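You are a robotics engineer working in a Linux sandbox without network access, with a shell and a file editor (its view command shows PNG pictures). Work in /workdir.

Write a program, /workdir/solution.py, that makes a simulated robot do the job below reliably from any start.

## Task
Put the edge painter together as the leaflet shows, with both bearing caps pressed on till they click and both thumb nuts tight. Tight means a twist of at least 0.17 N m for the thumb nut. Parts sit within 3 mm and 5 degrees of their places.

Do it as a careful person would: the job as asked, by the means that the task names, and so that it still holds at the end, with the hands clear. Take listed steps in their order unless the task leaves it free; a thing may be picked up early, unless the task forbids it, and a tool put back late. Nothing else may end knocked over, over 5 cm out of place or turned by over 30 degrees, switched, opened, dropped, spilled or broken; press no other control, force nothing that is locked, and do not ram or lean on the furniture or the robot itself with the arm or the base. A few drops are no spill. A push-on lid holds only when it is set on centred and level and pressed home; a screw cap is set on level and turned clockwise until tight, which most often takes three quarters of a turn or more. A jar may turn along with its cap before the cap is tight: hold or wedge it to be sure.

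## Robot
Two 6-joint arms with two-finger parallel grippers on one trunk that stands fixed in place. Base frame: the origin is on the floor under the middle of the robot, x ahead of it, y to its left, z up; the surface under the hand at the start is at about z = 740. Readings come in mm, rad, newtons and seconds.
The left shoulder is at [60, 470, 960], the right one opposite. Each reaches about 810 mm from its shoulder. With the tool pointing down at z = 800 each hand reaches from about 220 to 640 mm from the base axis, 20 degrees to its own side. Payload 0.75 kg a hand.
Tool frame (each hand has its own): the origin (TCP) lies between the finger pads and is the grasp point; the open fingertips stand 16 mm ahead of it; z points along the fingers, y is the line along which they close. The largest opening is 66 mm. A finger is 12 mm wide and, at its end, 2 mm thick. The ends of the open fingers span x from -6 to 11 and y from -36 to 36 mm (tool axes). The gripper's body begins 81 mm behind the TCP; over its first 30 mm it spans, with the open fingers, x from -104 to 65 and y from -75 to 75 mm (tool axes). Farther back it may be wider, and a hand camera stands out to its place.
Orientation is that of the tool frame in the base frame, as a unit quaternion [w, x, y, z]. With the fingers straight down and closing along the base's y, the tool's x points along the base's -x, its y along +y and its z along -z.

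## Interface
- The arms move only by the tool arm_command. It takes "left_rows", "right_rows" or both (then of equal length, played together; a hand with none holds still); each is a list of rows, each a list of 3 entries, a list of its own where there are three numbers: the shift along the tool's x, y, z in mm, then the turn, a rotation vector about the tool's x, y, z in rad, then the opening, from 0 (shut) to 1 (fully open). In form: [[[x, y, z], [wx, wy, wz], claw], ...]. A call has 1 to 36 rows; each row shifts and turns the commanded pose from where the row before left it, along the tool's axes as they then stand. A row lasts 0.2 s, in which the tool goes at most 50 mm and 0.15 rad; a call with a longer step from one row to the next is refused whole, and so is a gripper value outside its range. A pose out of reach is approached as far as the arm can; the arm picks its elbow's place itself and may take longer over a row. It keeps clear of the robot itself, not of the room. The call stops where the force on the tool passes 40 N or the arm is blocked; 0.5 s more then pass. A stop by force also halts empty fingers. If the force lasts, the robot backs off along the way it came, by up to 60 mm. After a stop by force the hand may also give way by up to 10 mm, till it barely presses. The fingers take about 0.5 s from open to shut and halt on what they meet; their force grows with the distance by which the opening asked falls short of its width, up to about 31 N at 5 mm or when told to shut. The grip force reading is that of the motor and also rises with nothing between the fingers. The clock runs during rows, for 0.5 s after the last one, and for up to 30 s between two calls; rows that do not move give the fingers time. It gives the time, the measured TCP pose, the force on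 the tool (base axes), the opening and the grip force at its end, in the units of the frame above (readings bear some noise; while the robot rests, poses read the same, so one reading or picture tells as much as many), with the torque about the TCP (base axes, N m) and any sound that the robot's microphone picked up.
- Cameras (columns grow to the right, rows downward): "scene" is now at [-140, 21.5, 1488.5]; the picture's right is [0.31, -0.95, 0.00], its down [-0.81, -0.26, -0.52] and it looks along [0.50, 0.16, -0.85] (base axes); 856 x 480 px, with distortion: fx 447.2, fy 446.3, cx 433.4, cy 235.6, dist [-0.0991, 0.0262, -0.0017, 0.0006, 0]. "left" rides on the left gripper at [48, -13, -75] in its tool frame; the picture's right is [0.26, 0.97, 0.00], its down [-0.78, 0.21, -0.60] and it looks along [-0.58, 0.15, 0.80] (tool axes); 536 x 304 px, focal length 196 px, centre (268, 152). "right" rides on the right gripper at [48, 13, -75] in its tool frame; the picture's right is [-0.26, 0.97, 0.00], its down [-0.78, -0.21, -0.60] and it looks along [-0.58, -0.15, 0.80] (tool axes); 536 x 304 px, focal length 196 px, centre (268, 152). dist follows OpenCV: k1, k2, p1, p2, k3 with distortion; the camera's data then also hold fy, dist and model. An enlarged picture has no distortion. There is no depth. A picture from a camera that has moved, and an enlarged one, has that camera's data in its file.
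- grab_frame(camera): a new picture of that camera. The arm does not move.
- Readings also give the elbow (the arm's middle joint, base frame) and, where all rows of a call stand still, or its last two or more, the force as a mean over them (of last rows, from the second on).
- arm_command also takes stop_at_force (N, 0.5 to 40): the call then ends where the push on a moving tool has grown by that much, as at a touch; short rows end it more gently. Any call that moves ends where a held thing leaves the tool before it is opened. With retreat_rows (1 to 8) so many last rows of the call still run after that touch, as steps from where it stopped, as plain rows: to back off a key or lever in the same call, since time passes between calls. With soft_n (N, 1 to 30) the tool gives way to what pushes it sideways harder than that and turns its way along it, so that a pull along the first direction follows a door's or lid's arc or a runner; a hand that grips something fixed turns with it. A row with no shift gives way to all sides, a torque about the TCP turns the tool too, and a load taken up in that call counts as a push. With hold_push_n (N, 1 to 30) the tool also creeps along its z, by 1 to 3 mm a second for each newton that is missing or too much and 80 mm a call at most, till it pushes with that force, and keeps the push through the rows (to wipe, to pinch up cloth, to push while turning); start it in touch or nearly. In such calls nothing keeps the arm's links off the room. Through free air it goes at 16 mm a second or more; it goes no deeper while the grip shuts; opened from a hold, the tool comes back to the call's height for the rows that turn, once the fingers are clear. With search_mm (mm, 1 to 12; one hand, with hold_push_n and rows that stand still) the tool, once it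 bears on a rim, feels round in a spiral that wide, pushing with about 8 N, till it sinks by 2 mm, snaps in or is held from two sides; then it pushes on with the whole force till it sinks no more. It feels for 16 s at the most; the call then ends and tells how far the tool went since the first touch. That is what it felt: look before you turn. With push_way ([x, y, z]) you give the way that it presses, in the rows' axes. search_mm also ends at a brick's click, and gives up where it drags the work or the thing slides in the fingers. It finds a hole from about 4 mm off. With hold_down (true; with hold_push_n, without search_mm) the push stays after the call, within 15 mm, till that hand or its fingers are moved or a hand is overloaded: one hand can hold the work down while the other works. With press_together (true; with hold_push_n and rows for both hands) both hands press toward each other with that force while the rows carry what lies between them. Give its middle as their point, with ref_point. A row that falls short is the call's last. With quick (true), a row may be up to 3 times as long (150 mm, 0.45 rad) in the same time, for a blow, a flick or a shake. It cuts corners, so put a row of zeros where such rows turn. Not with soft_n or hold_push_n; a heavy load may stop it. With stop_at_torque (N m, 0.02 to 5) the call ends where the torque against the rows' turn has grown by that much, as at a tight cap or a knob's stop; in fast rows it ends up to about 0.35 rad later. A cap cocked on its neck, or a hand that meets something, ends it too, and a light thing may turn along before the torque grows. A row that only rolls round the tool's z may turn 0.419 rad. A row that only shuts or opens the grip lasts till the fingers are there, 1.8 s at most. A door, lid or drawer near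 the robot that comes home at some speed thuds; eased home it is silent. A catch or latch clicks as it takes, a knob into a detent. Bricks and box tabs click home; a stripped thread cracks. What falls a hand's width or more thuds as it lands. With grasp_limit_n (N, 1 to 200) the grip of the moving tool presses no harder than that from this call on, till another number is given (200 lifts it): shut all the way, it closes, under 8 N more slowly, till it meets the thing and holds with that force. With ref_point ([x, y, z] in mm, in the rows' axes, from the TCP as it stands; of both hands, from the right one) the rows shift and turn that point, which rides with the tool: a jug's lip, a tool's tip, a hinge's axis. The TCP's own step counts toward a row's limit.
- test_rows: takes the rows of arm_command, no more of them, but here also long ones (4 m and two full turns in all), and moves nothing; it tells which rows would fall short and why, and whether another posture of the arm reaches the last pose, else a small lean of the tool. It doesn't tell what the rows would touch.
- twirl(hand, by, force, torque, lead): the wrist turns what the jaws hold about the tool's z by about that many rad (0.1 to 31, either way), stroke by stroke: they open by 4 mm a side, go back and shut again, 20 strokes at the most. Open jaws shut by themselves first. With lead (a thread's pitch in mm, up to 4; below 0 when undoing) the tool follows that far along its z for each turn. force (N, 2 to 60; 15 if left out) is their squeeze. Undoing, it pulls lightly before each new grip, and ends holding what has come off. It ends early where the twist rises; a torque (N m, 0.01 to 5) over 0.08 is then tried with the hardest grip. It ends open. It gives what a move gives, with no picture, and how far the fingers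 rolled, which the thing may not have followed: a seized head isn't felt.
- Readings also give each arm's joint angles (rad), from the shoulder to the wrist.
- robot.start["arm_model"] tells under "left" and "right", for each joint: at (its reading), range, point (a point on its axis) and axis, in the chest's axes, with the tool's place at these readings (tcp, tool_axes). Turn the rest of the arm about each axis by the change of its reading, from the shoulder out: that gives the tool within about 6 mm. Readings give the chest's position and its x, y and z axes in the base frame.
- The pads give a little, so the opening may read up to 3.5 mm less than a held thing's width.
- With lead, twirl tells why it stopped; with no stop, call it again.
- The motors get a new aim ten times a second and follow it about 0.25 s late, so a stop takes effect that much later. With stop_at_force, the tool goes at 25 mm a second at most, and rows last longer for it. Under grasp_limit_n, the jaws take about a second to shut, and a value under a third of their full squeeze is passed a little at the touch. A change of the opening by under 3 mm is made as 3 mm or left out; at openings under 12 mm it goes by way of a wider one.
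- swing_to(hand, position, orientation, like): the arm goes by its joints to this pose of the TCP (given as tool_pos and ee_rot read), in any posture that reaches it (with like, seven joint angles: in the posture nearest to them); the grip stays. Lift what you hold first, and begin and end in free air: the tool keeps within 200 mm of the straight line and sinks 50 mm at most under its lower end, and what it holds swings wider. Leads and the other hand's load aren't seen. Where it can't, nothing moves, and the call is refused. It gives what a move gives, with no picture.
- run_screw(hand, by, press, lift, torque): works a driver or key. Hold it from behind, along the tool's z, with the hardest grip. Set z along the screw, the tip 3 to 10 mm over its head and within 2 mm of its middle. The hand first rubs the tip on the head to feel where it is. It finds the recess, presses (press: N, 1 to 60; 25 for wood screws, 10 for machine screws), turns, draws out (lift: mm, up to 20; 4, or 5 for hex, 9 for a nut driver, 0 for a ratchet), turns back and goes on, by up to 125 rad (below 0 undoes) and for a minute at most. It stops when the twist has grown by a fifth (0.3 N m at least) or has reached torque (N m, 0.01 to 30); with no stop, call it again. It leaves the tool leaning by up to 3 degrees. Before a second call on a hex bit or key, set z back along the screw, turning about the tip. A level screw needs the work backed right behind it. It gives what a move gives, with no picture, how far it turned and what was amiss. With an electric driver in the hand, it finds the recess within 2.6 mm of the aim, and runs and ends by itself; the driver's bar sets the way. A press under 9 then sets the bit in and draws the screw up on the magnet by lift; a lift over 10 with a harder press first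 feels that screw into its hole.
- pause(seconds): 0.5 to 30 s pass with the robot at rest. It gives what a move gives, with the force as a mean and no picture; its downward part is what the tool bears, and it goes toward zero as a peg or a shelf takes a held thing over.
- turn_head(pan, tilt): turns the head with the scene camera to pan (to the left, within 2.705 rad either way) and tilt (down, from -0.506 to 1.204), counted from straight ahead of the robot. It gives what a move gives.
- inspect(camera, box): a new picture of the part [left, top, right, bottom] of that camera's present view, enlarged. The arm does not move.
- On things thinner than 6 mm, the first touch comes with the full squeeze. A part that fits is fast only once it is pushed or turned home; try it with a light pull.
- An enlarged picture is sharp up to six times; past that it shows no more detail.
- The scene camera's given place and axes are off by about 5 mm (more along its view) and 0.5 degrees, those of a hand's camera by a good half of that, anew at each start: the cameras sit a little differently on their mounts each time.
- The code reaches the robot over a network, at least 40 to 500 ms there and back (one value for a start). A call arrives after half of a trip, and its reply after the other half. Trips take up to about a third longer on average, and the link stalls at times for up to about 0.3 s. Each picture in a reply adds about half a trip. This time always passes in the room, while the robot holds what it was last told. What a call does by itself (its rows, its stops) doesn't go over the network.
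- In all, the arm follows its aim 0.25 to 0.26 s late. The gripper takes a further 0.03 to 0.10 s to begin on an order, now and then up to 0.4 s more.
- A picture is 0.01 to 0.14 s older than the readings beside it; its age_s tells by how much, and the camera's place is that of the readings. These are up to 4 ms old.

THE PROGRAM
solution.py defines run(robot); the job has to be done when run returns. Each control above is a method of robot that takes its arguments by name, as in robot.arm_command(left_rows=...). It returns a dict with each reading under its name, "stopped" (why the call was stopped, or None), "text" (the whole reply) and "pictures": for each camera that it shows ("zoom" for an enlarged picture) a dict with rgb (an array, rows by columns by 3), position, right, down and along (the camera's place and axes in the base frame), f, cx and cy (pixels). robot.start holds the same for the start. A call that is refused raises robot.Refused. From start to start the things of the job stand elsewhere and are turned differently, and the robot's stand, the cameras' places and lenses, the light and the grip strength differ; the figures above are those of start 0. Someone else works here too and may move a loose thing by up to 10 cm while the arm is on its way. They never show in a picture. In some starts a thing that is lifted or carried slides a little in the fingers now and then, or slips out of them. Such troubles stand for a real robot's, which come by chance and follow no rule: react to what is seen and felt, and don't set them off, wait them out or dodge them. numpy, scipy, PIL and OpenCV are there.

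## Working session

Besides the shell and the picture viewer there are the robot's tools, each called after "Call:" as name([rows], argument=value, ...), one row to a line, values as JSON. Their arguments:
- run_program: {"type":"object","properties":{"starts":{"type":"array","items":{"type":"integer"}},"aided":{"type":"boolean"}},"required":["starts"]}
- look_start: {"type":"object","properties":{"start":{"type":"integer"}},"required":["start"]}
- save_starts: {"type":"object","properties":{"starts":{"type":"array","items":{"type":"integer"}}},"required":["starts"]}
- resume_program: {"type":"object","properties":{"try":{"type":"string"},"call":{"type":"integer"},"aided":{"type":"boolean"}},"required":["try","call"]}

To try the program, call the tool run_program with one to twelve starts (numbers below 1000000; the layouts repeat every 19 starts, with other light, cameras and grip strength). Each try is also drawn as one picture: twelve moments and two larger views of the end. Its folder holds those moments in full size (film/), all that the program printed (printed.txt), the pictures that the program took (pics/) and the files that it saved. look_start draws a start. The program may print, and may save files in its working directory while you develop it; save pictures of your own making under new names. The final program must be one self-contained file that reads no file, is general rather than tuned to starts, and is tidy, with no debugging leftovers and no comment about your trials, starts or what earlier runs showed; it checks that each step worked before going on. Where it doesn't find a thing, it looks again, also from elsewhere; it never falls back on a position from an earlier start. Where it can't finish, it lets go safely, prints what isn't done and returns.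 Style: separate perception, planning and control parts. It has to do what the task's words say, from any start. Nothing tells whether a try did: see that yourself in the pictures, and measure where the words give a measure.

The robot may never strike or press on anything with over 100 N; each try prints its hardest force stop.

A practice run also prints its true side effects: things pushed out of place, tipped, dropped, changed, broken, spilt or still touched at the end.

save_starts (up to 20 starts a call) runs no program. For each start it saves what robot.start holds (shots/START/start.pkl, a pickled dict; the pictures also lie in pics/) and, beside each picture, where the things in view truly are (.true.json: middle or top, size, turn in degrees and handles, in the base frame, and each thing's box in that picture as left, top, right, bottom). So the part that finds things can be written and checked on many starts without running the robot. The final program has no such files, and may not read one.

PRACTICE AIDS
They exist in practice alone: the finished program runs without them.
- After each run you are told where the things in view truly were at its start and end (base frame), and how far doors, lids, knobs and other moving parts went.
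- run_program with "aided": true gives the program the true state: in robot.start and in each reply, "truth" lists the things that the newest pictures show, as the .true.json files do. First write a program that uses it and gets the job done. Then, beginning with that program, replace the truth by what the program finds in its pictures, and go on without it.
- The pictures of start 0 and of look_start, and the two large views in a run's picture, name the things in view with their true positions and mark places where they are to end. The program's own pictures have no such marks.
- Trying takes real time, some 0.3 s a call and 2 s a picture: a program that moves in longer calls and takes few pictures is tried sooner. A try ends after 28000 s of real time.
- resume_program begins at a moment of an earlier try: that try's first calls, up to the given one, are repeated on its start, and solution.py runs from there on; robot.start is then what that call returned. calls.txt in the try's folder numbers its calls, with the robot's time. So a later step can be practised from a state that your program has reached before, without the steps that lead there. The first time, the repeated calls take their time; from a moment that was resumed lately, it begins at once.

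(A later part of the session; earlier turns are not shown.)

Call:
run_program(starts=[221,222,223,224,225,226,227,228,229,230,231,232])

```text
start 221: the program ran to its end; ended at 1088 s after 773 calls; force stops 0; side effects: none; picture: runs/065_start221/film.png
truly, at the start (base frame, mm): edge painter frame middle [399.0, 100.0, 772.0], turned -96.0 degrees; paint trough middle [512.0, 227.0, 751.0], turned 41.0 degrees; paint roller middle [282.0, 171.0, 764.0], turned -95.0 degrees; paint wiper middle [535.0, 336.0, 751.0], turned 10.0 degrees; guide deck middle [450.0, -185.0, 748.0], turned 158.0 degrees; bearing cap middle [485.0, 7.0, 745.0], turned 76.0 degrees; bearing cap middle [379.0, -13.0, 745.0], turned 14.0 degrees; thumb nut middle [295.0, -127.0, 747.0], turned 117.0 degrees; thumb nut middle [523.0, 73.0, 747.0], turned -128.0 degrees; roller cradle middle [282.0, 170.0, 754.0], turned -95.0 degrees; case lid middle [390.0, -350.0, 767.0], turned 0.0 degrees; oval turn lock middle [395.0, 395.0, 749.0], turned -90.0 degrees; knurled handle nut middle [320.0, 410.0, 748.0], turned -90.0 degrees; knurled handle nut middle [265.0, 410.0, 748.0], turned -90.0 degrees; name card frame middle [480.0, 400.0, 744.0], turned -90.0 degrees; edge painter leaflet middle [684.0, 125.0, 873.0], turned -89.0 degrees
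truly, at the end (base frame, mm): edge painter frame middle [397.0, 99.0, 772.0], turned -101.0 degrees; paint trough middle [397.0, 100.0, 763.0], turned -101.0 degrees; paint roller middle [397.0, 100.0, 779.0], turned -100.0 degrees; paint wiper middle [401.0, 126.0, 775.0], turned 79.0 degrees; guide deck middle [397.0, 99.0, 798.0], turned -101.0 degrees; bearing cap middle [374.0, 104.0, 793.0], turned 79.0 degrees; bearing cap middle [420.0, 95.0, 792.0], turned 79.0 degrees; thumb nut middle [413.0, 33.0, 800.0], turned -174.0 degrees; thumb nut middle [381.0, 166.0, 800.0], turned -18.0 degrees; rivet cap middle [320.0, 471.0, 745.0], turned -90.0 degrees; knurled handle nut middle [320.0, 410.0, 748.0], turned -90.0 degrees; strap keeper middle [385.0, 475.0, 744.0], turned -90.0 degrees; rivet cap middle [320.0, 523.0, 745.0], turned -90.0 degrees; rivet cap middle [265.0, 471.0, 745.0], turned -90.0 degrees; knurled handle nut middle [265.0, 410.0, 748.0], turned -90.0 degrees; long divider middle [336.0, -590.0, 762.0], turned -90.0 degrees
The edge painter is put together.

start 222: the program ran to its end; ended at 1190 s after 857 calls; force stops 0; side effects: none; picture: runs/065_start222/film.png
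truly, at the start (base frame, mm): edge painter frame middle [518.0, 57.0, 772.0], turned -174.0 degrees; paint trough middle [354.0, -5.0, 751.0], turned -143.0 degrees; paint roller middle [458.0, 185.0, 764.0], turned -111.0 degrees; paint wiper middle [459.0, 322.0, 751.0], turned -102.0 degrees; guide deck middle [550.0, -88.0, 748.0], turned -15.0 degrees; bearing cap middle [525.0, -213.0, 745.0], turned -82.0 degrees; bearing cap middle [360.0, 149.0, 745.0], turned -124.0 degrees; thumb nut middle [420.0, -64.0, 747.0], turned -161.0 degrees; thumb nut middle [382.0, -148.0, 747.0], turned 126.0 degrees; roller cradle middle [458.0, 184.0, 754.0], turned -111.0 degrees; knurled handle nut middle [370.0, 410.0, 748.0], turned -90.0 degrees; knurled handle nut middle [315.0, 410.0, 748.0], turned -90.0 degrees; oval turn lock middle [445.0, 395.0, 749.0], turned -90.0 degrees; rivet cap middle [370.0, 471.0, 745.0], turned -90.0 degrees; rivet cap middle [315.0, 471.0, 745.0], turned -90.0 degrees; name card frame middle [530.0, 400.0, 744.0], turned -90.0 degrees
truly, at the end (base frame, mm): edge painter frame middle [371.0, 54.0, 772.0], turned -174.0 degrees; paint trough middle [372.0, 54.0, 763.0], turned 6.0 degrees; paint roller middle [371.0, 54.0, 779.0], turned -174.0 degrees; paint wiper middle [345.0, 51.0, 775.0], turned -175.0 degrees; guide deck middle [372.0, 54.0, 798.0], turned 6.0 degrees; bearing cap middle [374.0, 30.0, 793.0], turned 6.0 degrees; bearing cap middle [369.0, 77.0, 792.0], turned 6.0 degrees; thumb nut middle [312.0, 20.0, 800.0], turned -169.0 degrees; thumb nut middle [430.0, 88.0, 800.0], turned 107.0 degrees; rivet cap middle [315.0, 471.0, 745.0], turned -90.0 degrees; rivet cap middle [370.0, 471.0, 745.0], turned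 -90.0 degrees; knurled handle nut middle [315.0, 410.0, 748.0], turned -90.0 degrees; rivet cap middle [315.0, 523.0, 745.0], turned -90.0 degrees; knurled handle nut middle [370.0, 410.0, 748.0], turned -90.0 degrees; rivet cap middle [370.0, 523.0, 745.0], turned -90.0 degrees; short divider middle [322.0, -590.0, 762.0], turned -90.0 degrees
The edge painter is put together.

start 223: the program ran to its end; ended at 1415 s after 947 calls; force stops 0; side effects: none; picture: runs/065_start223/film.png
truly, at the start (base frame, mm): edge painter frame middle [480.0, 20.0, 772.0], turned -90.0 degrees; paint trough middle [557.0, 152.0, 751.0], turned -86.0 degrees; paint roller middle [446.0, 175.0, 764.0], turned -87.0 degrees; paint wiper middle [555.0, 52.0, 751.0], turned 161.0 degrees; guide deck middle [481.0, -225.0, 748.0], turned -100.0 degrees; bearing cap middle [332.0, 37.0, 745.0], turned -55.0 degrees; bearing cap middle [347.0, -150.0, 745.0], turned -35.0 degrees; thumb nut middle [376.0, 35.0, 747.0], turned 68.0 degrees; thumb nut middle [369.0, -62.0, 747.0], turned -178.0 degrees; roller cradle middle [446.0, 174.0, 754.0], turned -87.0 degrees; knurled handle nut middle [315.0, 360.0, 748.0], turned -90.0 degrees; knurled handle nut middle [370.0, 360.0, 748.0], turned -90.0 degrees; oval turn lock middle [445.0, 345.0, 749.0], turned -90.0 degrees; case lid middle [440.0, -400.0, 767.0], turned 0.0 degrees; rivet cap middle [315.0, 421.0, 745.0], turned -90.0 degrees; rivet cap middle [370.0, 421.0, 745.0], turned -90.0 degrees
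truly, at the end (base frame, mm): edge painter frame middle [326.0, 21.0, 772.0], turned -91.0 degrees; paint trough middle [326.0, 20.0, 763.0], turned -92.0 degrees; paint roller middle [325.0, 21.0, 779.0], turned -91.0 degrees; paint wiper middle [325.0, -6.0, 775.0], turned 88.0 degrees; guide deck middle [326.0, 21.0, 798.0], turned 89.0 degrees; bearing cap middle [302.0, 21.0, 792.0], turned -92.0 degrees; bearing cap middle [349.0, 20.0, 792.0], turned 88.0 degrees; thumb nut middle [299.0, 83.0, 800.0], turned 99.0 degrees; thumb nut middle [352.0, -42.0, 800.0], turned -75.0 degrees; rivet cap middle [315.0, 473.0, 745.0], turned -90.0 degrees; rivet cap middle [370.0, 473.0, 745.0], turned -90.0 degrees; rivet cap middle [315.0, 421.0, 745.0], turned -90.0 degrees; rivet cap middle [370.0, 421.0, 745.0], turned -90.0 degrees; rivet cap middle [315.0, 525.0, 745.0], turned -90.0 degrees; rivet cap middle [370.0, 525.0, 745.0], turned -90.0 degrees; case lid middle [440.0, -400.0, 767.0], turned 0.0 degrees
The edge painter is put together.

start 224: the program ran to its end; ended at 1309 s after 867 calls; force stops 0; side effects: none; picture: runs/065_start224/film.png
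truly, at the start (base frame, mm): edge painter frame middle [469.0, 10.0, 772.0], turned 102.0 degrees; paint trough middle [613.0, 170.0, 751.0], turned -100.0 degrees; paint roller middle [404.0, 163.0, 764.0], turned -102.0 degrees; paint wiper middle [328.0, 80.0, 751.0], turned 110.0 degrees; guide deck middle [479.0, -154.0, 748.0], turned 6.0 degrees; bearing cap middle [610.0, 34.0, 745.0], turned 68.0 degrees; bearing cap middle [481.0, 230.0, 745.0], turned -42.0 degrees; thumb nut middle [366.0, -127.0, 747.0], turned -1.0 degrees; thumb nut middle [490.0, -251.0, 747.0], turned 25.0 degrees; roller cradle middle [404.0, 162.0, 754.0], turned -102.0 degrees; knurled handle nut middle [365.0, 360.0, 748.0], turned -90.0 degrees; knurled handle nut middle [420.0, 360.0, 748.0], turned -90.0 degrees; case lid middle [490.0, -400.0, 767.0], turned 0.0 degrees; oval turn lock middle [495.0, 345.0, 749.0], turned -90.0 degrees; rivet cap middle [365.0, 421.0, 745.0], turned -90.0 degrees; rivet cap middle [420.0, 421.0, 745.0], turned -90.0 degrees
truly, at the end (base frame, mm): edge painter frame middle [376.0, 24.0, 772.0], turned 90.0 degrees; paint trough middle [376.0, 24.0, 763.0], turned -91.0 degrees; paint roller middle [376.0, 24.0, 779.0], turned -90.0 degrees; paint wiper middle [377.0, 50.0, 775.0], turned 89.0 degrees; guide deck middle [376.0, 24.0, 798.0], turned 89.0 degrees; bearing cap middle [353.0, 24.0, 792.0], turned -91.0 degrees; thumb nut middle [404.0, -38.0, 800.0], turned 63.0 degrees; thumb nut middle [349.0, 86.0, 800.0], turned 125.0 degrees; rivet cap middle [365.0, 473.0, 745.0], turned -90.0 degrees; rivet cap middle [365.0, 421.0, 745.0], turned -90.0 degrees; rivet cap middle [365.0, 525.0, 745.0], turned -90.0 degrees;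 rivet cap middle [420.0, 473.0, 745.0], turned -90.0 degrees; rivet cap middle [420.0, 421.0, 745.0], turned -90.0 degrees; rivet cap middle [420.0, 525.0, 745.0], turned -90.0 degrees; knurled handle nut middle [365.0, 360.0, 748.0], turned -90.0 degrees; knurled handle nut middle [420.0, 360.0, 748.0], turned -90.0 degrees
The edge painter is put together.

start 225: the program ran to its end; ended at 1175 s after 870 calls; force stops 0; side effects: none; picture: runs/065_start225/film.png
truly, at the start (base frame, mm): edge painter frame middle [423.0, 136.0, 772.0], turned -87.0 degrees; paint trough middle [316.0, 179.0, 751.0], turned -20.0 degrees; paint roller middle [282.0, 273.0, 764.0], turned -65.0 degrees; paint wiper middle [474.0, 360.0, 751.0], turned 124.0 degrees; guide deck middle [518.0, -78.0, 748.0], turned -85.0 degrees; bearing cap middle [343.0, -10.0, 745.0], turned 152.0 degrees; bearing cap middle [400.0, -172.0, 745.0], turned -21.0 degrees; thumb nut middle [526.0, 88.0, 747.0], turned -46.0 degrees; thumb nut middle [372.0, -81.0, 747.0], turned -78.0 degrees; case lid middle [390.0, -300.0, 767.0], turned 0.0 degrees; roller cradle middle [282.0, 273.0, 754.0], turned -65.0 degrees; knurled handle nut middle [320.0, 460.0, 748.0], turned -90.0 degrees; oval turn lock middle [395.0, 445.0, 749.0], turned -90.0 degrees; knurled handle nut middle [265.0, 460.0, 748.0], turned -90.0 degrees
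truly, at the end (base frame, mm): edge painter frame middle [418.0, 136.0, 772.0], turned -96.0 degrees; paint trough middle [418.0, 136.0, 763.0], turned -96.0 degrees; paint roller middle [418.0, 136.0, 779.0], turned -97.0 degrees; paint wiper middle [421.0, 162.0, 775.0], turned 83.0 degrees; guide deck middle [418.0, 136.0, 798.0], turned -97.0 degrees; bearing cap middle [442.0, 133.0, 792.0], turned 84.0 degrees; bearing cap middle [395.0, 138.0, 792.0], turned 84.0 degrees; thumb nut middle [397.0, 200.0, 800.0], turned 1.0 degrees; thumb nut middle [439.0, 71.0, 800.0], turned -6.0 degrees; long divider middle [336.0, -540.0, 762.0], turned -90.0 degrees; short divider middle [304.0, -540.0, 762.0], turned -90.0 degrees; knurled handle nut middle [320.0, 460.0, 748.0], turned -90.0 degrees; short divider middle [272.0, -540.0, 762.0], turned -90.0 degrees; knurled handle nut middle [265.0, 460.0, 748.0], turned -90.0 degrees; rivet cap middle [320.0, 521.0, 745.0], turned -90.0 degrees; short divider middle [240.0, -540.0, 762.0], turned -90.0 degrees
Trouble: the bearing cap is not where it was
The edge painter is put together.

start 226: the program ran to its end; ended at 1171 s after 819 calls; force stops 0; side effects: none; picture: runs/065_start226/film.png
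truly, at the start (base frame, mm): edge painter frame middle [503.0, 55.0, 772.0], turned -79.0 degrees; paint trough middle [515.0, 365.0, 751.0], turned 2.0 degrees; paint roller middle [559.0, 236.0, 764.0], turned -123.0 degrees; paint wiper middle [450.0, 178.0, 751.0], turned 149.0 degrees; guide deck middle [573.0, -121.0, 748.0], turned 3.0 degrees; bearing cap middle [333.0, 245.0, 745.0], turned 66.0 degrees; bearing cap middle [344.0, -97.0, 745.0], turned -39.0 degrees; thumb nut middle [400.0, 160.0, 747.0], turned 32.0 degrees; thumb nut middle [464.0, -98.0, 747.0], turned 44.0 degrees; case lid middle [490.0, -300.0, 767.0], turned 0.0 degrees; roller cradle middle [559.0, 236.0, 754.0], turned -123.0 degrees; knurled handle nut middle [365.0, 460.0, 748.0], turned -90.0 degrees; knurled handle nut middle [420.0, 460.0, 748.0], turned -90.0 degrees; oval turn lock middle [495.0, 445.0, 749.0], turned -90.0 degrees
truly, at the end (base frame, mm): edge painter frame middle [379.0, 44.0, 772.0], turned -91.0 degrees; paint trough middle [378.0, 44.0, 763.0], turned -91.0 degrees; paint roller middle [378.0, 44.0, 779.0], turned -91.0 degrees; paint wiper middle [378.0, 71.0, 775.0], turned 89.0 degrees; guide deck middle [378.0, 44.0, 798.0], turned 89.0 degrees; bearing cap middle [355.0, 44.0, 792.0], turned -91.0 degrees; thumb nut middle [352.0, 106.0, 800.0], turned 105.0 degrees; thumb nut middle [405.0, -19.0, 800.0], turned 112.0 degrees; short divider middle [340.0, -540.0, 762.0], turned -90.0 degrees; short divider middle [372.0, -540.0, 762.0], turned -90.0 degrees; knurled handle nut middle [365.0, 460.0, 748.0], turned -90.0 degrees; short divider middle [404.0, -540.0, 762.0], turned -90.0 degrees; rivet cap middle [365.0, 521.0, 745.0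], turned -90.0 degrees; knurled handle nut middle [420.0, 460.0, 748.0], turned -90.0 degrees; long divider middle [436.0, -540.0, 762.0], turned -90.0 degrees; divider holder middle [388.0, -540.0, 749.0], turned -90.0 degrees
The edge painter is put together.

start 227: the program ran to its end; ended at 1195 s after 792 calls; force stops 0; side effects: none; picture: runs/065_start227/film.png
truly, at the start (base frame, mm): edge painter frame middle [480.0, 20.0, 772.0], turned -90.0 degrees; paint trough middle [565.0, 61.0, 751.0], turned 104.0 degrees; paint roller middle [371.0, 94.0, 764.0], turned -111.0 degrees; paint wiper middle [278.0, -224.0, 751.0], turned -5.0 degrees; guide deck middle [522.0, -214.0, 748.0], turned 80.0 degrees; bearing cap middle [332.0, 24.0, 745.0], turned -175.0 degrees; bearing cap middle [454.0, 195.0, 745.0], turned -85.0 degrees; thumb nut middle [521.0, 191.0, 747.0], turned -135.0 degrees; thumb nut middle [332.0, -133.0, 747.0], turned 69.0 degrees; roller cradle middle [371.0, 94.0, 754.0], turned -111.0 degrees; knurled handle nut middle [315.0, 360.0, 748.0], turned -90.0 degrees; knurled handle nut middle [370.0, 360.0, 748.0], turned -90.0 degrees; oval turn lock middle [445.0, 345.0, 749.0], turned -90.0 degrees; rivet cap middle [315.0, 421.0, 745.0], turned -90.0 degrees; rivet cap middle [370.0, 421.0, 745.0], turned -90.0 degrees; name card frame middle [530.0, 350.0, 744.0], turned -90.0 degrees
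truly, at the end (base frame, mm): edge painter frame middle [411.0, -27.0, 772.0], turned -123.0 degrees; paint trough middle [411.0, -27.0, 763.0], turned 57.0 degrees; paint roller middle [411.0, -27.0, 779.0], turned -123.0 degrees; paint wiper middle [397.0, -49.0, 775.0], turned -123.0 degrees; guide deck middle [411.0, -27.0, 798.0], turned 57.0 degrees; bearing cap middle [431.0, -40.0, 792.0], turned 56.0 degrees; bearing cap middle [392.0, -14.0, 793.0], turned 57.0 degrees; thumb nut middle [422.0, 40.0, 800.0], turned -101.0 degrees; thumb nut middle [401.0, -94.0, 800.0], turned 49.0 degrees; rivet cap middle [315.0, 473.0, 745.0], turned -90.0 degrees; rivet cap middle [370.0, 473.0, 745.0], turned -90.0 degrees; rivet cap middle [315.0, 421.0, 745.0], turned -90.0 degrees; rivet cap middle [315.0, 525.0, 745.0], turned -90.0 degrees; rivet cap middle [370.0, 421.0, 745.0], turned -90.0 degrees; rivet cap middle [370.0, 525.0, 745.0], turned -90.0 degrees; case lid middle [440.0, -400.0, 767.0], turned 0.0 degrees
The edge painter is put together.

start 228: the program ran to its end; ended at 1225 s after 871 calls; force stops 0; side effects: none; picture: runs/065_start228/film.png
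truly, at the start (base frame, mm): edge painter frame middle [414.0, 89.0, 772.0], turned -171.0 degrees; paint trough middle [440.0, 307.0, 751.0], turned 124.0 degrees; paint roller middle [354.0, 273.0, 764.0], turned -74.0 degrees; paint wiper middle [287.0, 116.0, 751.0], turned 105.0 degrees; guide deck middle [456.0, -90.0, 748.0], turned -3.0 degrees; bearing cap middle [444.0, -234.0, 745.0], turned 29.0 degrees; bearing cap middle [236.0, 118.0, 745.0], turned -75.0 degrees; thumb nut middle [507.0, -7.0, 747.0], turned -14.0 degrees; thumb nut middle [347.0, -186.0, 747.0], turned -154.0 degrees; roller cradle middle [354.0, 272.0, 754.0], turned -74.0 degrees; oval turn lock middle [395.0, 395.0, 749.0], turned -90.0 degrees; knurled handle nut middle [320.0, 410.0, 748.0], turned -90.0 degrees; knurled handle nut middle [265.0, 410.0, 748.0], turned -90.0 degrees; name card frame middle [480.0, 400.0, 744.0], turned -90.0 degrees; rivet cap middle [320.0, 471.0, 745.0], turned -90.0 degrees; strap keeper middle [385.0, 475.0, 744.0], turned -90.0 degrees
truly, at the end (base frame, mm): edge painter frame middle [404.0, 107.0, 772.0], turned -172.0 degrees; paint trough middle [404.0, 107.0, 763.0], turned -172.0 degrees; paint roller middle [404.0, 107.0, 779.0], turned -172.0 degrees; paint wiper middle [377.0, 104.0, 775.0], turned 8.0 degrees; guide deck middle [404.0, 107.0, 798.0], turned 8.0 degrees; bearing cap middle [401.0, 130.0, 792.0], turned 8.0 degrees; bearing cap middle [407.0, 84.0, 792.0], turned 9.0 degrees; thumb nut middle [347.0, 70.0, 800.0], turned 1.0 degrees; thumb nut middle [461.0, 143.0, 800.0], turned -150.0 degrees; rivet cap middle [320.0, 471.0, 745.0], turned -90.0 degrees; knurled handle nut middle [320.0, 410.0, 748.0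], turned -90.0 degrees; strap keeper middle [385.0, 475.0, 744.0], turned -90.0 degrees; long divider middle [336.0, -590.0, 762.0], turned -90.0 degrees; rivet cap middle [320.0, 523.0, 745.0], turned -90.0 degrees; short divider middle [304.0, -590.0, 762.0], turned -90.0 degrees; rivet cap middle [265.0, 471.0, 745.0], turned -90.0 degrees
Trouble: the deck slipped out of the fingers
The edge painter is put together.

start 229: the program ran to its end; ended at 1508 s after 955 calls; force stops 0; side effects: none; picture: runs/065_start229/film.png
truly, at the start (base frame, mm): edge painter frame middle [400.0, 95.0, 772.0], turned 173.0 degrees; paint trough middle [498.0, 245.0, 751.0], turned 34.0 degrees; paint roller middle [402.0, 231.0, 764.0], turned -66.0 degrees; paint wiper middle [227.0, 136.0, 751.0], turned -139.0 degrees; guide deck middle [427.0, -96.0, 748.0], turned 54.0 degrees; bearing cap middle [495.0, 179.0, 745.0], turned -14.0 degrees; bearing cap middle [413.0, 336.0, 745.0], turned -74.0 degrees; thumb nut middle [296.0, 241.0, 747.0], turned -138.0 degrees; thumb nut middle [246.0, -114.0, 747.0], turned 77.0 degrees; roller cradle middle [402.0, 231.0, 754.0], turned -66.0 degrees; oval turn lock middle [395.0, 445.0, 749.0], turned -90.0 degrees; name card frame middle [480.0, 450.0, 744.0], turned -90.0 degrees; knurled handle nut middle [320.0, 460.0, 748.0], turned -90.0 degrees; knurled handle nut middle [265.0, 460.0, 748.0], turned -90.0 degrees; strap keeper middle [385.0, 525.0, 744.0], turned -90.0 degrees; rivet cap middle [320.0, 521.0, 745.0], turned -90.0 degrees
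truly, at the end (base frame, mm): edge painter frame middle [395.0, 106.0, 772.0], turned 166.0 degrees; paint trough middle [395.0, 107.0, 763.0], turned 166.0 degrees; paint roller middle [395.0, 107.0, 779.0], turned -14.0 degrees; paint wiper middle [370.0, 113.0, 775.0], turned -14.0 degrees; guide deck middle [395.0, 107.0, 798.0], turned 166.0 degrees; bearing cap middle [401.0, 129.0, 792.0], turned 166.0 degrees; bearing cap middle [390.0, 83.0, 792.0], turned 166.0 degrees; thumb nut middle [328.0, 94.0, 800.0], turned -49.0 degrees; thumb nut middle [462.0, 119.0, 800.0], turned -125.0 degrees; long divider middle [336.0, -540.0, 762.0], turned -90.0 degrees; short divider middle [304.0, -540.0, 762.0], turned -90.0 degrees; knurled handle nut middle [320.0, 460.0, 748.0], turned -90.0 degrees; short divider middle [272.0, -540.0, 762.0], turned -90.0 degrees; knurled handle nut middle [265.0, 460.0, 748.0], turned -90.0 degrees; rivet cap middle [320.0, 521.0, 745.0], turned -90.0 degrees; oval turn lock middle [395.0, 445.0, 749.0], turned -90.0 degrees
The edge painter is put together.

start 230: the program ran to its end; ended at 1201 s after 890 calls; force stops 0; side effects: none; picture: runs/065_start230/film.png
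truly, at the start (base frame, mm): edge painter frame middle [452.0, 70.0, 772.0], turned -166.0 degrees; paint trough middle [615.0, 11.0, 751.0], turned 76.0 degrees; paint roller middle [481.0, 184.0, 764.0], turned -108.0 degrees; paint wiper middle [388.0, -25.0, 751.0], turned 41.0 degrees; guide deck middle [539.0, -220.0, 748.0], turned 74.0 degrees; bearing cap middle [648.0, 116.0, 745.0], turned -170.0 degrees; bearing cap middle [495.0, -51.0, 745.0], turned 68.0 degrees; thumb nut middle [428.0, -109.0, 747.0], turned -104.0 degrees; thumb nut middle [445.0, -182.0, 747.0], turned -18.0 degrees; roller cradle middle [481.0, 183.0, 754.0], turned -108.0 degrees; case lid middle [490.0, -400.0, 767.0], turned 0.0 degrees; knurled handle nut middle [365.0, 360.0, 748.0], turned -90.0 degrees; knurled handle nut middle [420.0, 360.0, 748.0], turned -90.0 degrees
truly, at the end (base frame, mm): edge painter frame middle [426.0, 71.0, 772.0], turned -167.0 degrees; paint trough middle [426.0, 71.0, 763.0], turned -167.0 degrees; paint roller middle [427.0, 71.0, 779.0], turned -167.0 degrees; guide deck middle [426.0, 70.0, 798.0], turned 13.0 degrees; bearing cap middle [431.0, 48.0, 792.0], turned -167.0 degrees; bearing cap middle [421.0, 94.0, 793.0], turned -166.0 degrees; thumb nut middle [372.0, 30.0, 800.0], turned -74.0 degrees; thumb nut middle [480.0, 112.0, 800.0], turned 29.0 degrees; rivet cap middle [365.0, 473.0, 745.0], turned -90.0 degrees; rivet cap middle [365.0, 421.0, 745.0], turned -90.0 degrees; rivet cap middle [365.0, 525.0, 745.0], turned -90.0 degrees; rivet cap middle [420.0, 473.0, 745.0], turned -90.0 degrees; rivet cap middle [420.0, 421.0, 745.0], turned -90.0 degrees; knurled handle nut middle [365.0, 360.0, 748.0], turned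 -90.0 degrees; rivet cap middle [420.0, 525.0, 745.0], turned -90.0 degrees; short divider middle [340.0, -640.0, 762.0], turned -90.0 degrees
Trouble: the deck is not where it was
Trouble: the thumb nut slipped out of the fingers
The edge painter is put together.

start 231: the program ran to its end; ended at 1222 s after 772 calls; force stops 0; side effects: none; picture: runs/065_start231/film.png
truly, at the start (base frame, mm): edge painter frame middle [418.0, 94.0, 772.0], turned -165.0 degrees; paint trough middle [498.0, 235.0, 751.0], turned 116.0 degrees; paint roller middle [284.0, 235.0, 764.0], turned -89.0 degrees; paint wiper middle [269.0, -97.0, 751.0], turned -131.0 degrees; guide deck middle [432.0, -176.0, 748.0], turned 70.0 degrees; bearing cap middle [287.0, 91.0, 745.0], turned 80.0 degrees; bearing cap middle [342.0, -210.0, 745.0], turned 84.0 degrees; thumb nut middle [456.0, -53.0, 747.0], turned -125.0 degrees; thumb nut middle [323.0, -73.0, 747.0], turned -2.0 degrees; case lid middle [390.0, -350.0, 767.0], turned 0.0 degrees; roller cradle middle [284.0, 235.0, 754.0], turned -89.0 degrees; edge painter leaflet middle [682.0, 53.0, 873.0], turned -100.0 degrees; oval turn lock middle [395.0, 395.0, 749.0], turned -90.0 degrees; knurled handle nut middle [320.0, 410.0, 748.0], turned -90.0 degrees; knurled handle nut middle [265.0, 410.0, 748.0], turned -90.0 degrees; name card frame middle [480.0, 400.0, 744.0], turned -90.0 degrees
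truly, at the end (base frame, mm): edge painter frame middle [414.0, 94.0, 772.0], turned -165.0 degrees; paint trough middle [414.0, 95.0, 763.0], turned 15.0 degrees; paint roller middle [414.0, 95.0, 779.0], turned -165.0 degrees; guide deck middle [414.0, 94.0, 798.0], turned 15.0 degrees; bearing cap middle [420.0, 72.0, 792.0], turned -165.0 degrees; bearing cap middle [408.0, 117.0, 792.0], turned -165.0 degrees; thumb nut middle [362.0, 51.0, 800.0], turned -130.0 degrees; thumb nut middle [467.0, 138.0, 800.0], turned 8.0 degrees; rivet cap middle [320.0, 471.0, 745.0], turned -90.0 degrees; rivet cap middle [320.0, 523.0, 745.0], turned -90.0 degrees; knurled handle nut middle [320.0, 410.0, 748.0], turned -90.0 degrees; strap keeper middle [385.0, 475.0, 744.0], turned -90.0 degrees; rivet cap middle [265.0, 471.0, 745.0], turned -90.0 degrees; rivet cap middle [265.0, 523.0, 745.0], turned -90.0 degrees; knurled handle nut middle [265.0, 410.0, 748.0], turned -90.0 degrees; long divider middle [336.0, -590.0, 762.0], turned -90.0 degrees
The edge painter is put together.

start 232: the program ran to its end; ended at 1532 s after 1064 calls; force stops 0; side effects: none; picture: runs/065_start232/film.png
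truly, at the start (base frame, mm): edge painter frame middle [360.0, -153.0, 772.0], turned 175.0 degrees; paint trough middle [458.0, -35.0, 751.0], turned -133.0 degrees; paint roller middle [294.0, 78.0, 764.0], turned -66.0 degrees; paint wiper middle [335.0, -252.0, 751.0], turned -17.0 degrees; guide deck middle [514.0, -294.0, 748.0], turned 85.0 degrees; bearing cap middle [224.0, -65.0, 745.0], turned -116.0 degrees; bearing cap middle [411.0, 59.0, 745.0], turned 17.0 degrees; thumb nut middle [526.0, -165.0, 747.0], turned 116.0 degrees; thumb nut middle [485.0, 61.0, 747.0], turned 37.0 degrees; roller cradle middle [294.0, 77.0, 754.0], turned -66.0 degrees; oval turn lock middle [395.0, 245.0, 749.0], turned -90.0 degrees; knurled handle nut middle [320.0, 260.0, 748.0], turned -90.0 degrees; knurled handle nut middle [265.0, 260.0, 748.0], turned -90.0 degrees; name card frame middle [480.0, 250.0, 744.0], turned -90.0 degrees; case lid middle [390.0, -500.0, 767.0], turned 0.0 degrees; rivet cap middle [320.0, 321.0, 745.0], turned -90.0 degrees
truly, at the end (base frame, mm): edge painter frame middle [353.0, -151.0, 772.0], turned 174.0 degrees; paint trough middle [353.0, -151.0, 763.0], turned -6.0 degrees; paint roller middle [353.0, -151.0, 779.0], turned 174.0 degrees; guide deck middle [352.0, -151.0, 798.0], turned 174.0 degrees; bearing cap middle [355.0, -128.0, 792.0], turned -6.0 degrees; bearing cap middle [350.0, -175.0, 793.0], turned -6.0 degrees; thumb nut middle [288.0, -173.0, 800.0], turned -138.0 degrees; thumb nut middle [418.0, -130.0, 800.0], turned 36.0 degrees; case lid middle [390.0, -500.0, 767.0], turned 0.0 degrees; rivet cap middle [320.0, 425.0, 745.0], turned -90.0 degrees; strap keeper middle [385.0, 405.0, 744.0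], turned -90.0 degrees; rivet cap middle [265.0, 425.0, 745.0], turned -90.0 degrees; rivet cap middle [320.0, 373.0, 745.0], turned -90.0 degrees; rivet cap middle [265.0, 373.0, 745.0], turned -90.0 degrees; rolled handle middle [250.0, 620.0, 765.0], turned -90.0 degrees; ring tab middle [497.0, 399.0, 758.0], turned 0.0 degrees
Trouble: the bearing cap is not where it was
Trouble: the bearing cap is not where it was
Trouble: the bearing cap is not where it was
Trouble: the bearing cap slipped out of the fingers
Trouble: the thumb nut slipped out of the fingers
Trouble: the thumb nut is upside down
The edge painter is put together.
```

```bash
cd /workdir; cat hp.py sc.py mj.py | head -70; for s in 224 226 230 231 232; do ls runs/065_start$s; ls runs/065_start$s/pics | tail -4; done
```

```text
import cv2,glob,os,sys,json,numpy as np
d=sorted(glob.glob('runs/'+sys.argv[1]+'*'),key=len)[0];lo,hi=int(sys.argv[2]),int(sys.argv[3]);mode=sys.argv[4] if len(sys.argv)>4 else 'all'
fs=sorted((f for f in glob.glob(d+'/pics/*.png')),key=lambda f:int(os.path.basename(f).split('_')[0]))
ims=[]
for f in fs:
    n=int(os.path.basename(f).split('_')[0])
    if lo<=n<=hi and (mode=='all' or (mode=='z')==('zoom' in f)):
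        i=cv2.resize((255*(cv2.imread(f)/255.)**0.7).astype('u1'),(536,304),interpolation=cv2.INTER_AREA);cv2.putText(i,os.path.basename(f)[:-4],(4,18),0,0.6,(0,255,255),2);ims.append(i)
        j=json.load(open(f[:-4]+'.json'))
        if 'zoom' not in f: print(os.path.basename(f),np.round(j['position']),np.round(j['along'],2))
ims=ims[:12]
while len(ims)%3: ims.append(ims[0]*0)
cv2.imwrite('v/a.png',np.vstack([np.hstack(ims[i:i+3]) for i in range(0,len(ims),3)]))
import cv2,glob,os,sys,numpy as np
d=sorted(glob.glob('runs/'+sys.argv[1]+'*'),key=len)[0]
fs=sorted((f for f in glob.glob(d+'/pics/*.png')),key=lambda f:int(os.path.basename(f).split('_')[0]))
ks=[i for i,f in enumerate(fs) if 'scene' in f and not os.path.basename(f).startswith('000')]
print([os.path.basename(fs[k]).split('_')[0] for k in ks])
sel=[ks[int(a)] for a in sys.argv[2:]]
ims=[]
for k in sel:
    i=(255*(cv2.imread(fs[k+1])/255.)**0.75).astype('u1');cv2.putText(i,os.path.basename(fs[k+1]),(4,18),0,0.6,(0,255,255),2);ims.append(cv2.resize(i,(800,450)))
if len(ims)%2: ims.append(ims[0]*0)
if ims: cv2.imwrite('v/a.png',np.vstack([np.hstack(ims[i:i+2]) for i in range(0,len(ims),2)]))
import sys,glob,cv2,numpy as np
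d=sys.argv[1]
if not d.startswith('runs'): d=sorted(glob.glob('runs/'+d+'*'),key=len)[0]
ims=[]
for a in sys.argv[2:]:
    z=a.endswith('z');f=a.endswith('f');n=int(a.rstrip('zfp'))
    if a.endswith('p'): im=cv2.imread(glob.glob(f'{d}/pics/{n:03d}_*.png')[0]);im=(255*(im/255.)**0.7).astype('u1')
    else: im=cv2.imread(f'{d}/L{n:03d}.jpg')
    parts=[im[:,536:]] if z else [im[:,:536]] if f else [im] if a.endswith('p') else [im[:,:536],im[:,536:]]
    for p in parts:
        p=np.ascontiguousarray(p);cv2.putText(p,a,(4,14),0,0.5,(0,255,255),1);ims.append(p)
cols=2 if len(ims)<=4 else 3
h=max(i.shape[0] for i in ims);w=max(i.shape[1] for i in ims);M=np.zeros((-(-len(ims)//cols)*h,cols*w,3),'u1')
for k,i in enumerate(ims): M[k//cols*h:k//cols*h+i.shape[0],k%cols*w:k%cols*w+i.shape[1]]=i
cv2.imwrite('v/a.png',M)
calls.txt
film
film.png
pics
printed.txt
solution.py
908_left.json
908_left.png
909_zoom.json
909_zoom.png
calls.txt
film
film.png
pics
printed.txt
solution.py
858_left.json
858_left.png
859_zoom.json
859_zoom.png
calls.txt
film
film.png
pics
printed.txt
solution.py
926_left.json
926_left.png
927_zoom.json
927_zoom.png
calls.txt
film
film.png
pics
printed.txt
solution.py
816_left.json
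816_left.png
817_zoom.json
817_zoom.png
calls.txt
film
film.png
pics
printed.txt
solution.py
995_right.json
995_right.png
996_zoom.json
996_zoom.png
```

View /workdir/runs/065_start232/film.png

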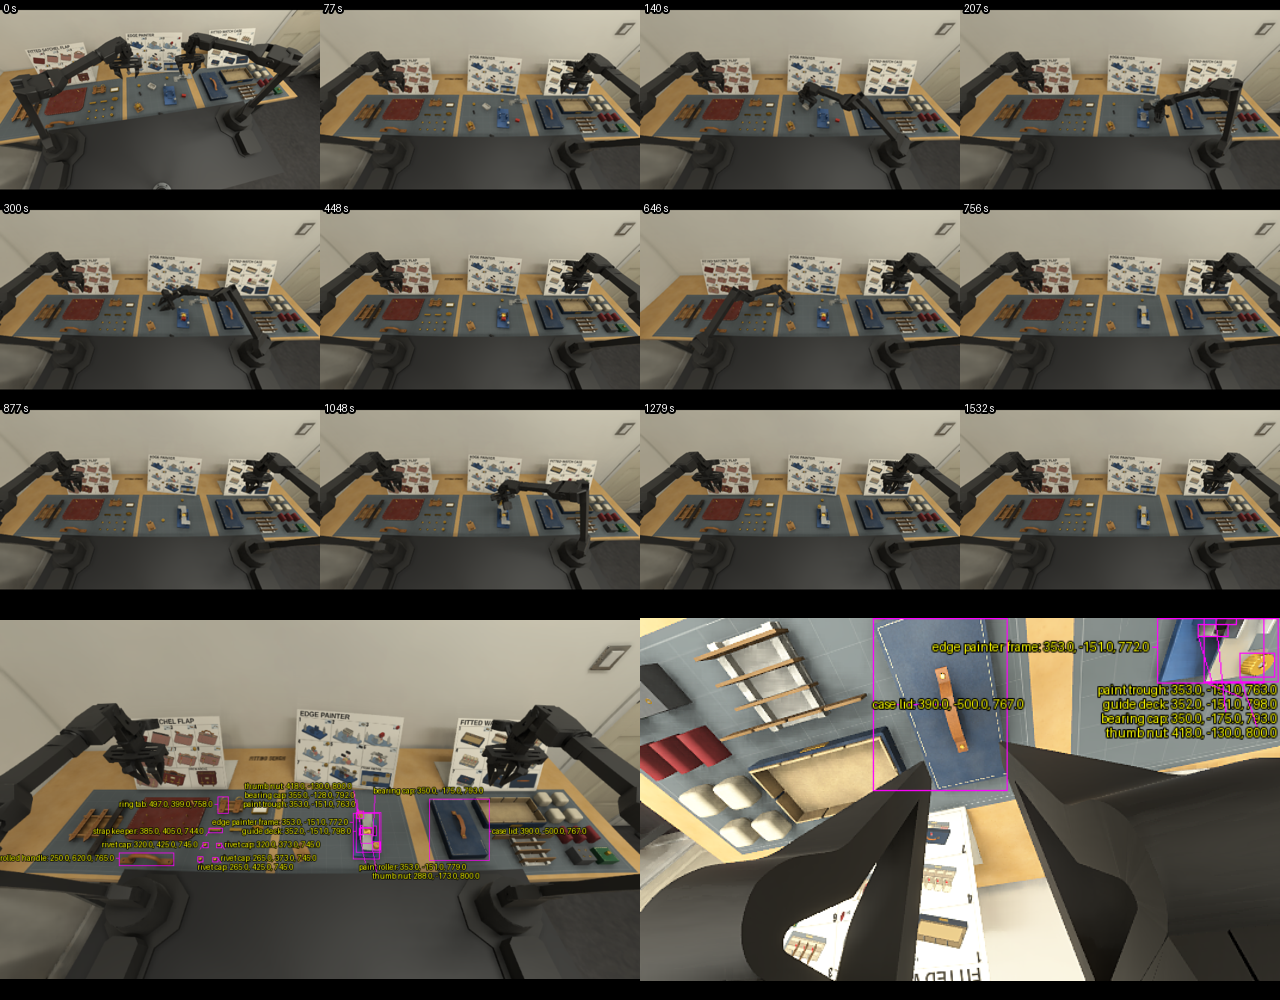

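```bash
cd /workdir; cat > endpics.py <<'E'
import cv2,glob,os,sys,json,numpy as np
# late whole hand pictures from several directions, cropped by the zooms that follow
rows=[]
for s in sys.argv[1:]:
    d=glob.glob('runs/'+s)[0]
    fs=sorted(glob.glob(d+'/pics/*.png'),key=lambda f:int(os.path.basename(f).split('_')[0]))
    ks=[i for i,f in enumerate(fs) if 'scene' in f and not os.path.basename(f).startswith('000')]
    sel=[]
    # zooms in the deck step and the nut steps
    zs=[i for i,f in enumerate(fs) if 'zoom' in f and 'scene' not in fs[i-1]]
    def last_before(k,n=1): return [z for z in zs if z<k][-n]
    n=len(ks)
    sel=[last_before(ks[-2]) , zs[-1]]
    late=[z for z in zs if z>ks[-1]]
    sel=[last_before(ks[-3]),last_before(ks[-2]),late[3] if len(late)>3 else zs[-1],late[min(5,len(late)-1)]]
    ims=[]
    for k in sel:
        i=cv2.resize((255*(cv2.imread(fs[k])/255.)**0.6).astype('u1'),(420,238),interpolation=cv2.INTER_AREA)
        cv2.putText(i,s[-3:]+' '+os.path.basename(fs[k])[:-4],(4,16),0,0.5,(0,255,255),1);ims.append(i)
    rows.append(np.hstack(ims))
cv2.imwrite('v/a.png',np.vstack(rows))
E
python3 endpics.py 065_start224 065_start226 065_start230 065_start231 065_start232
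```

```text
(no output)
```

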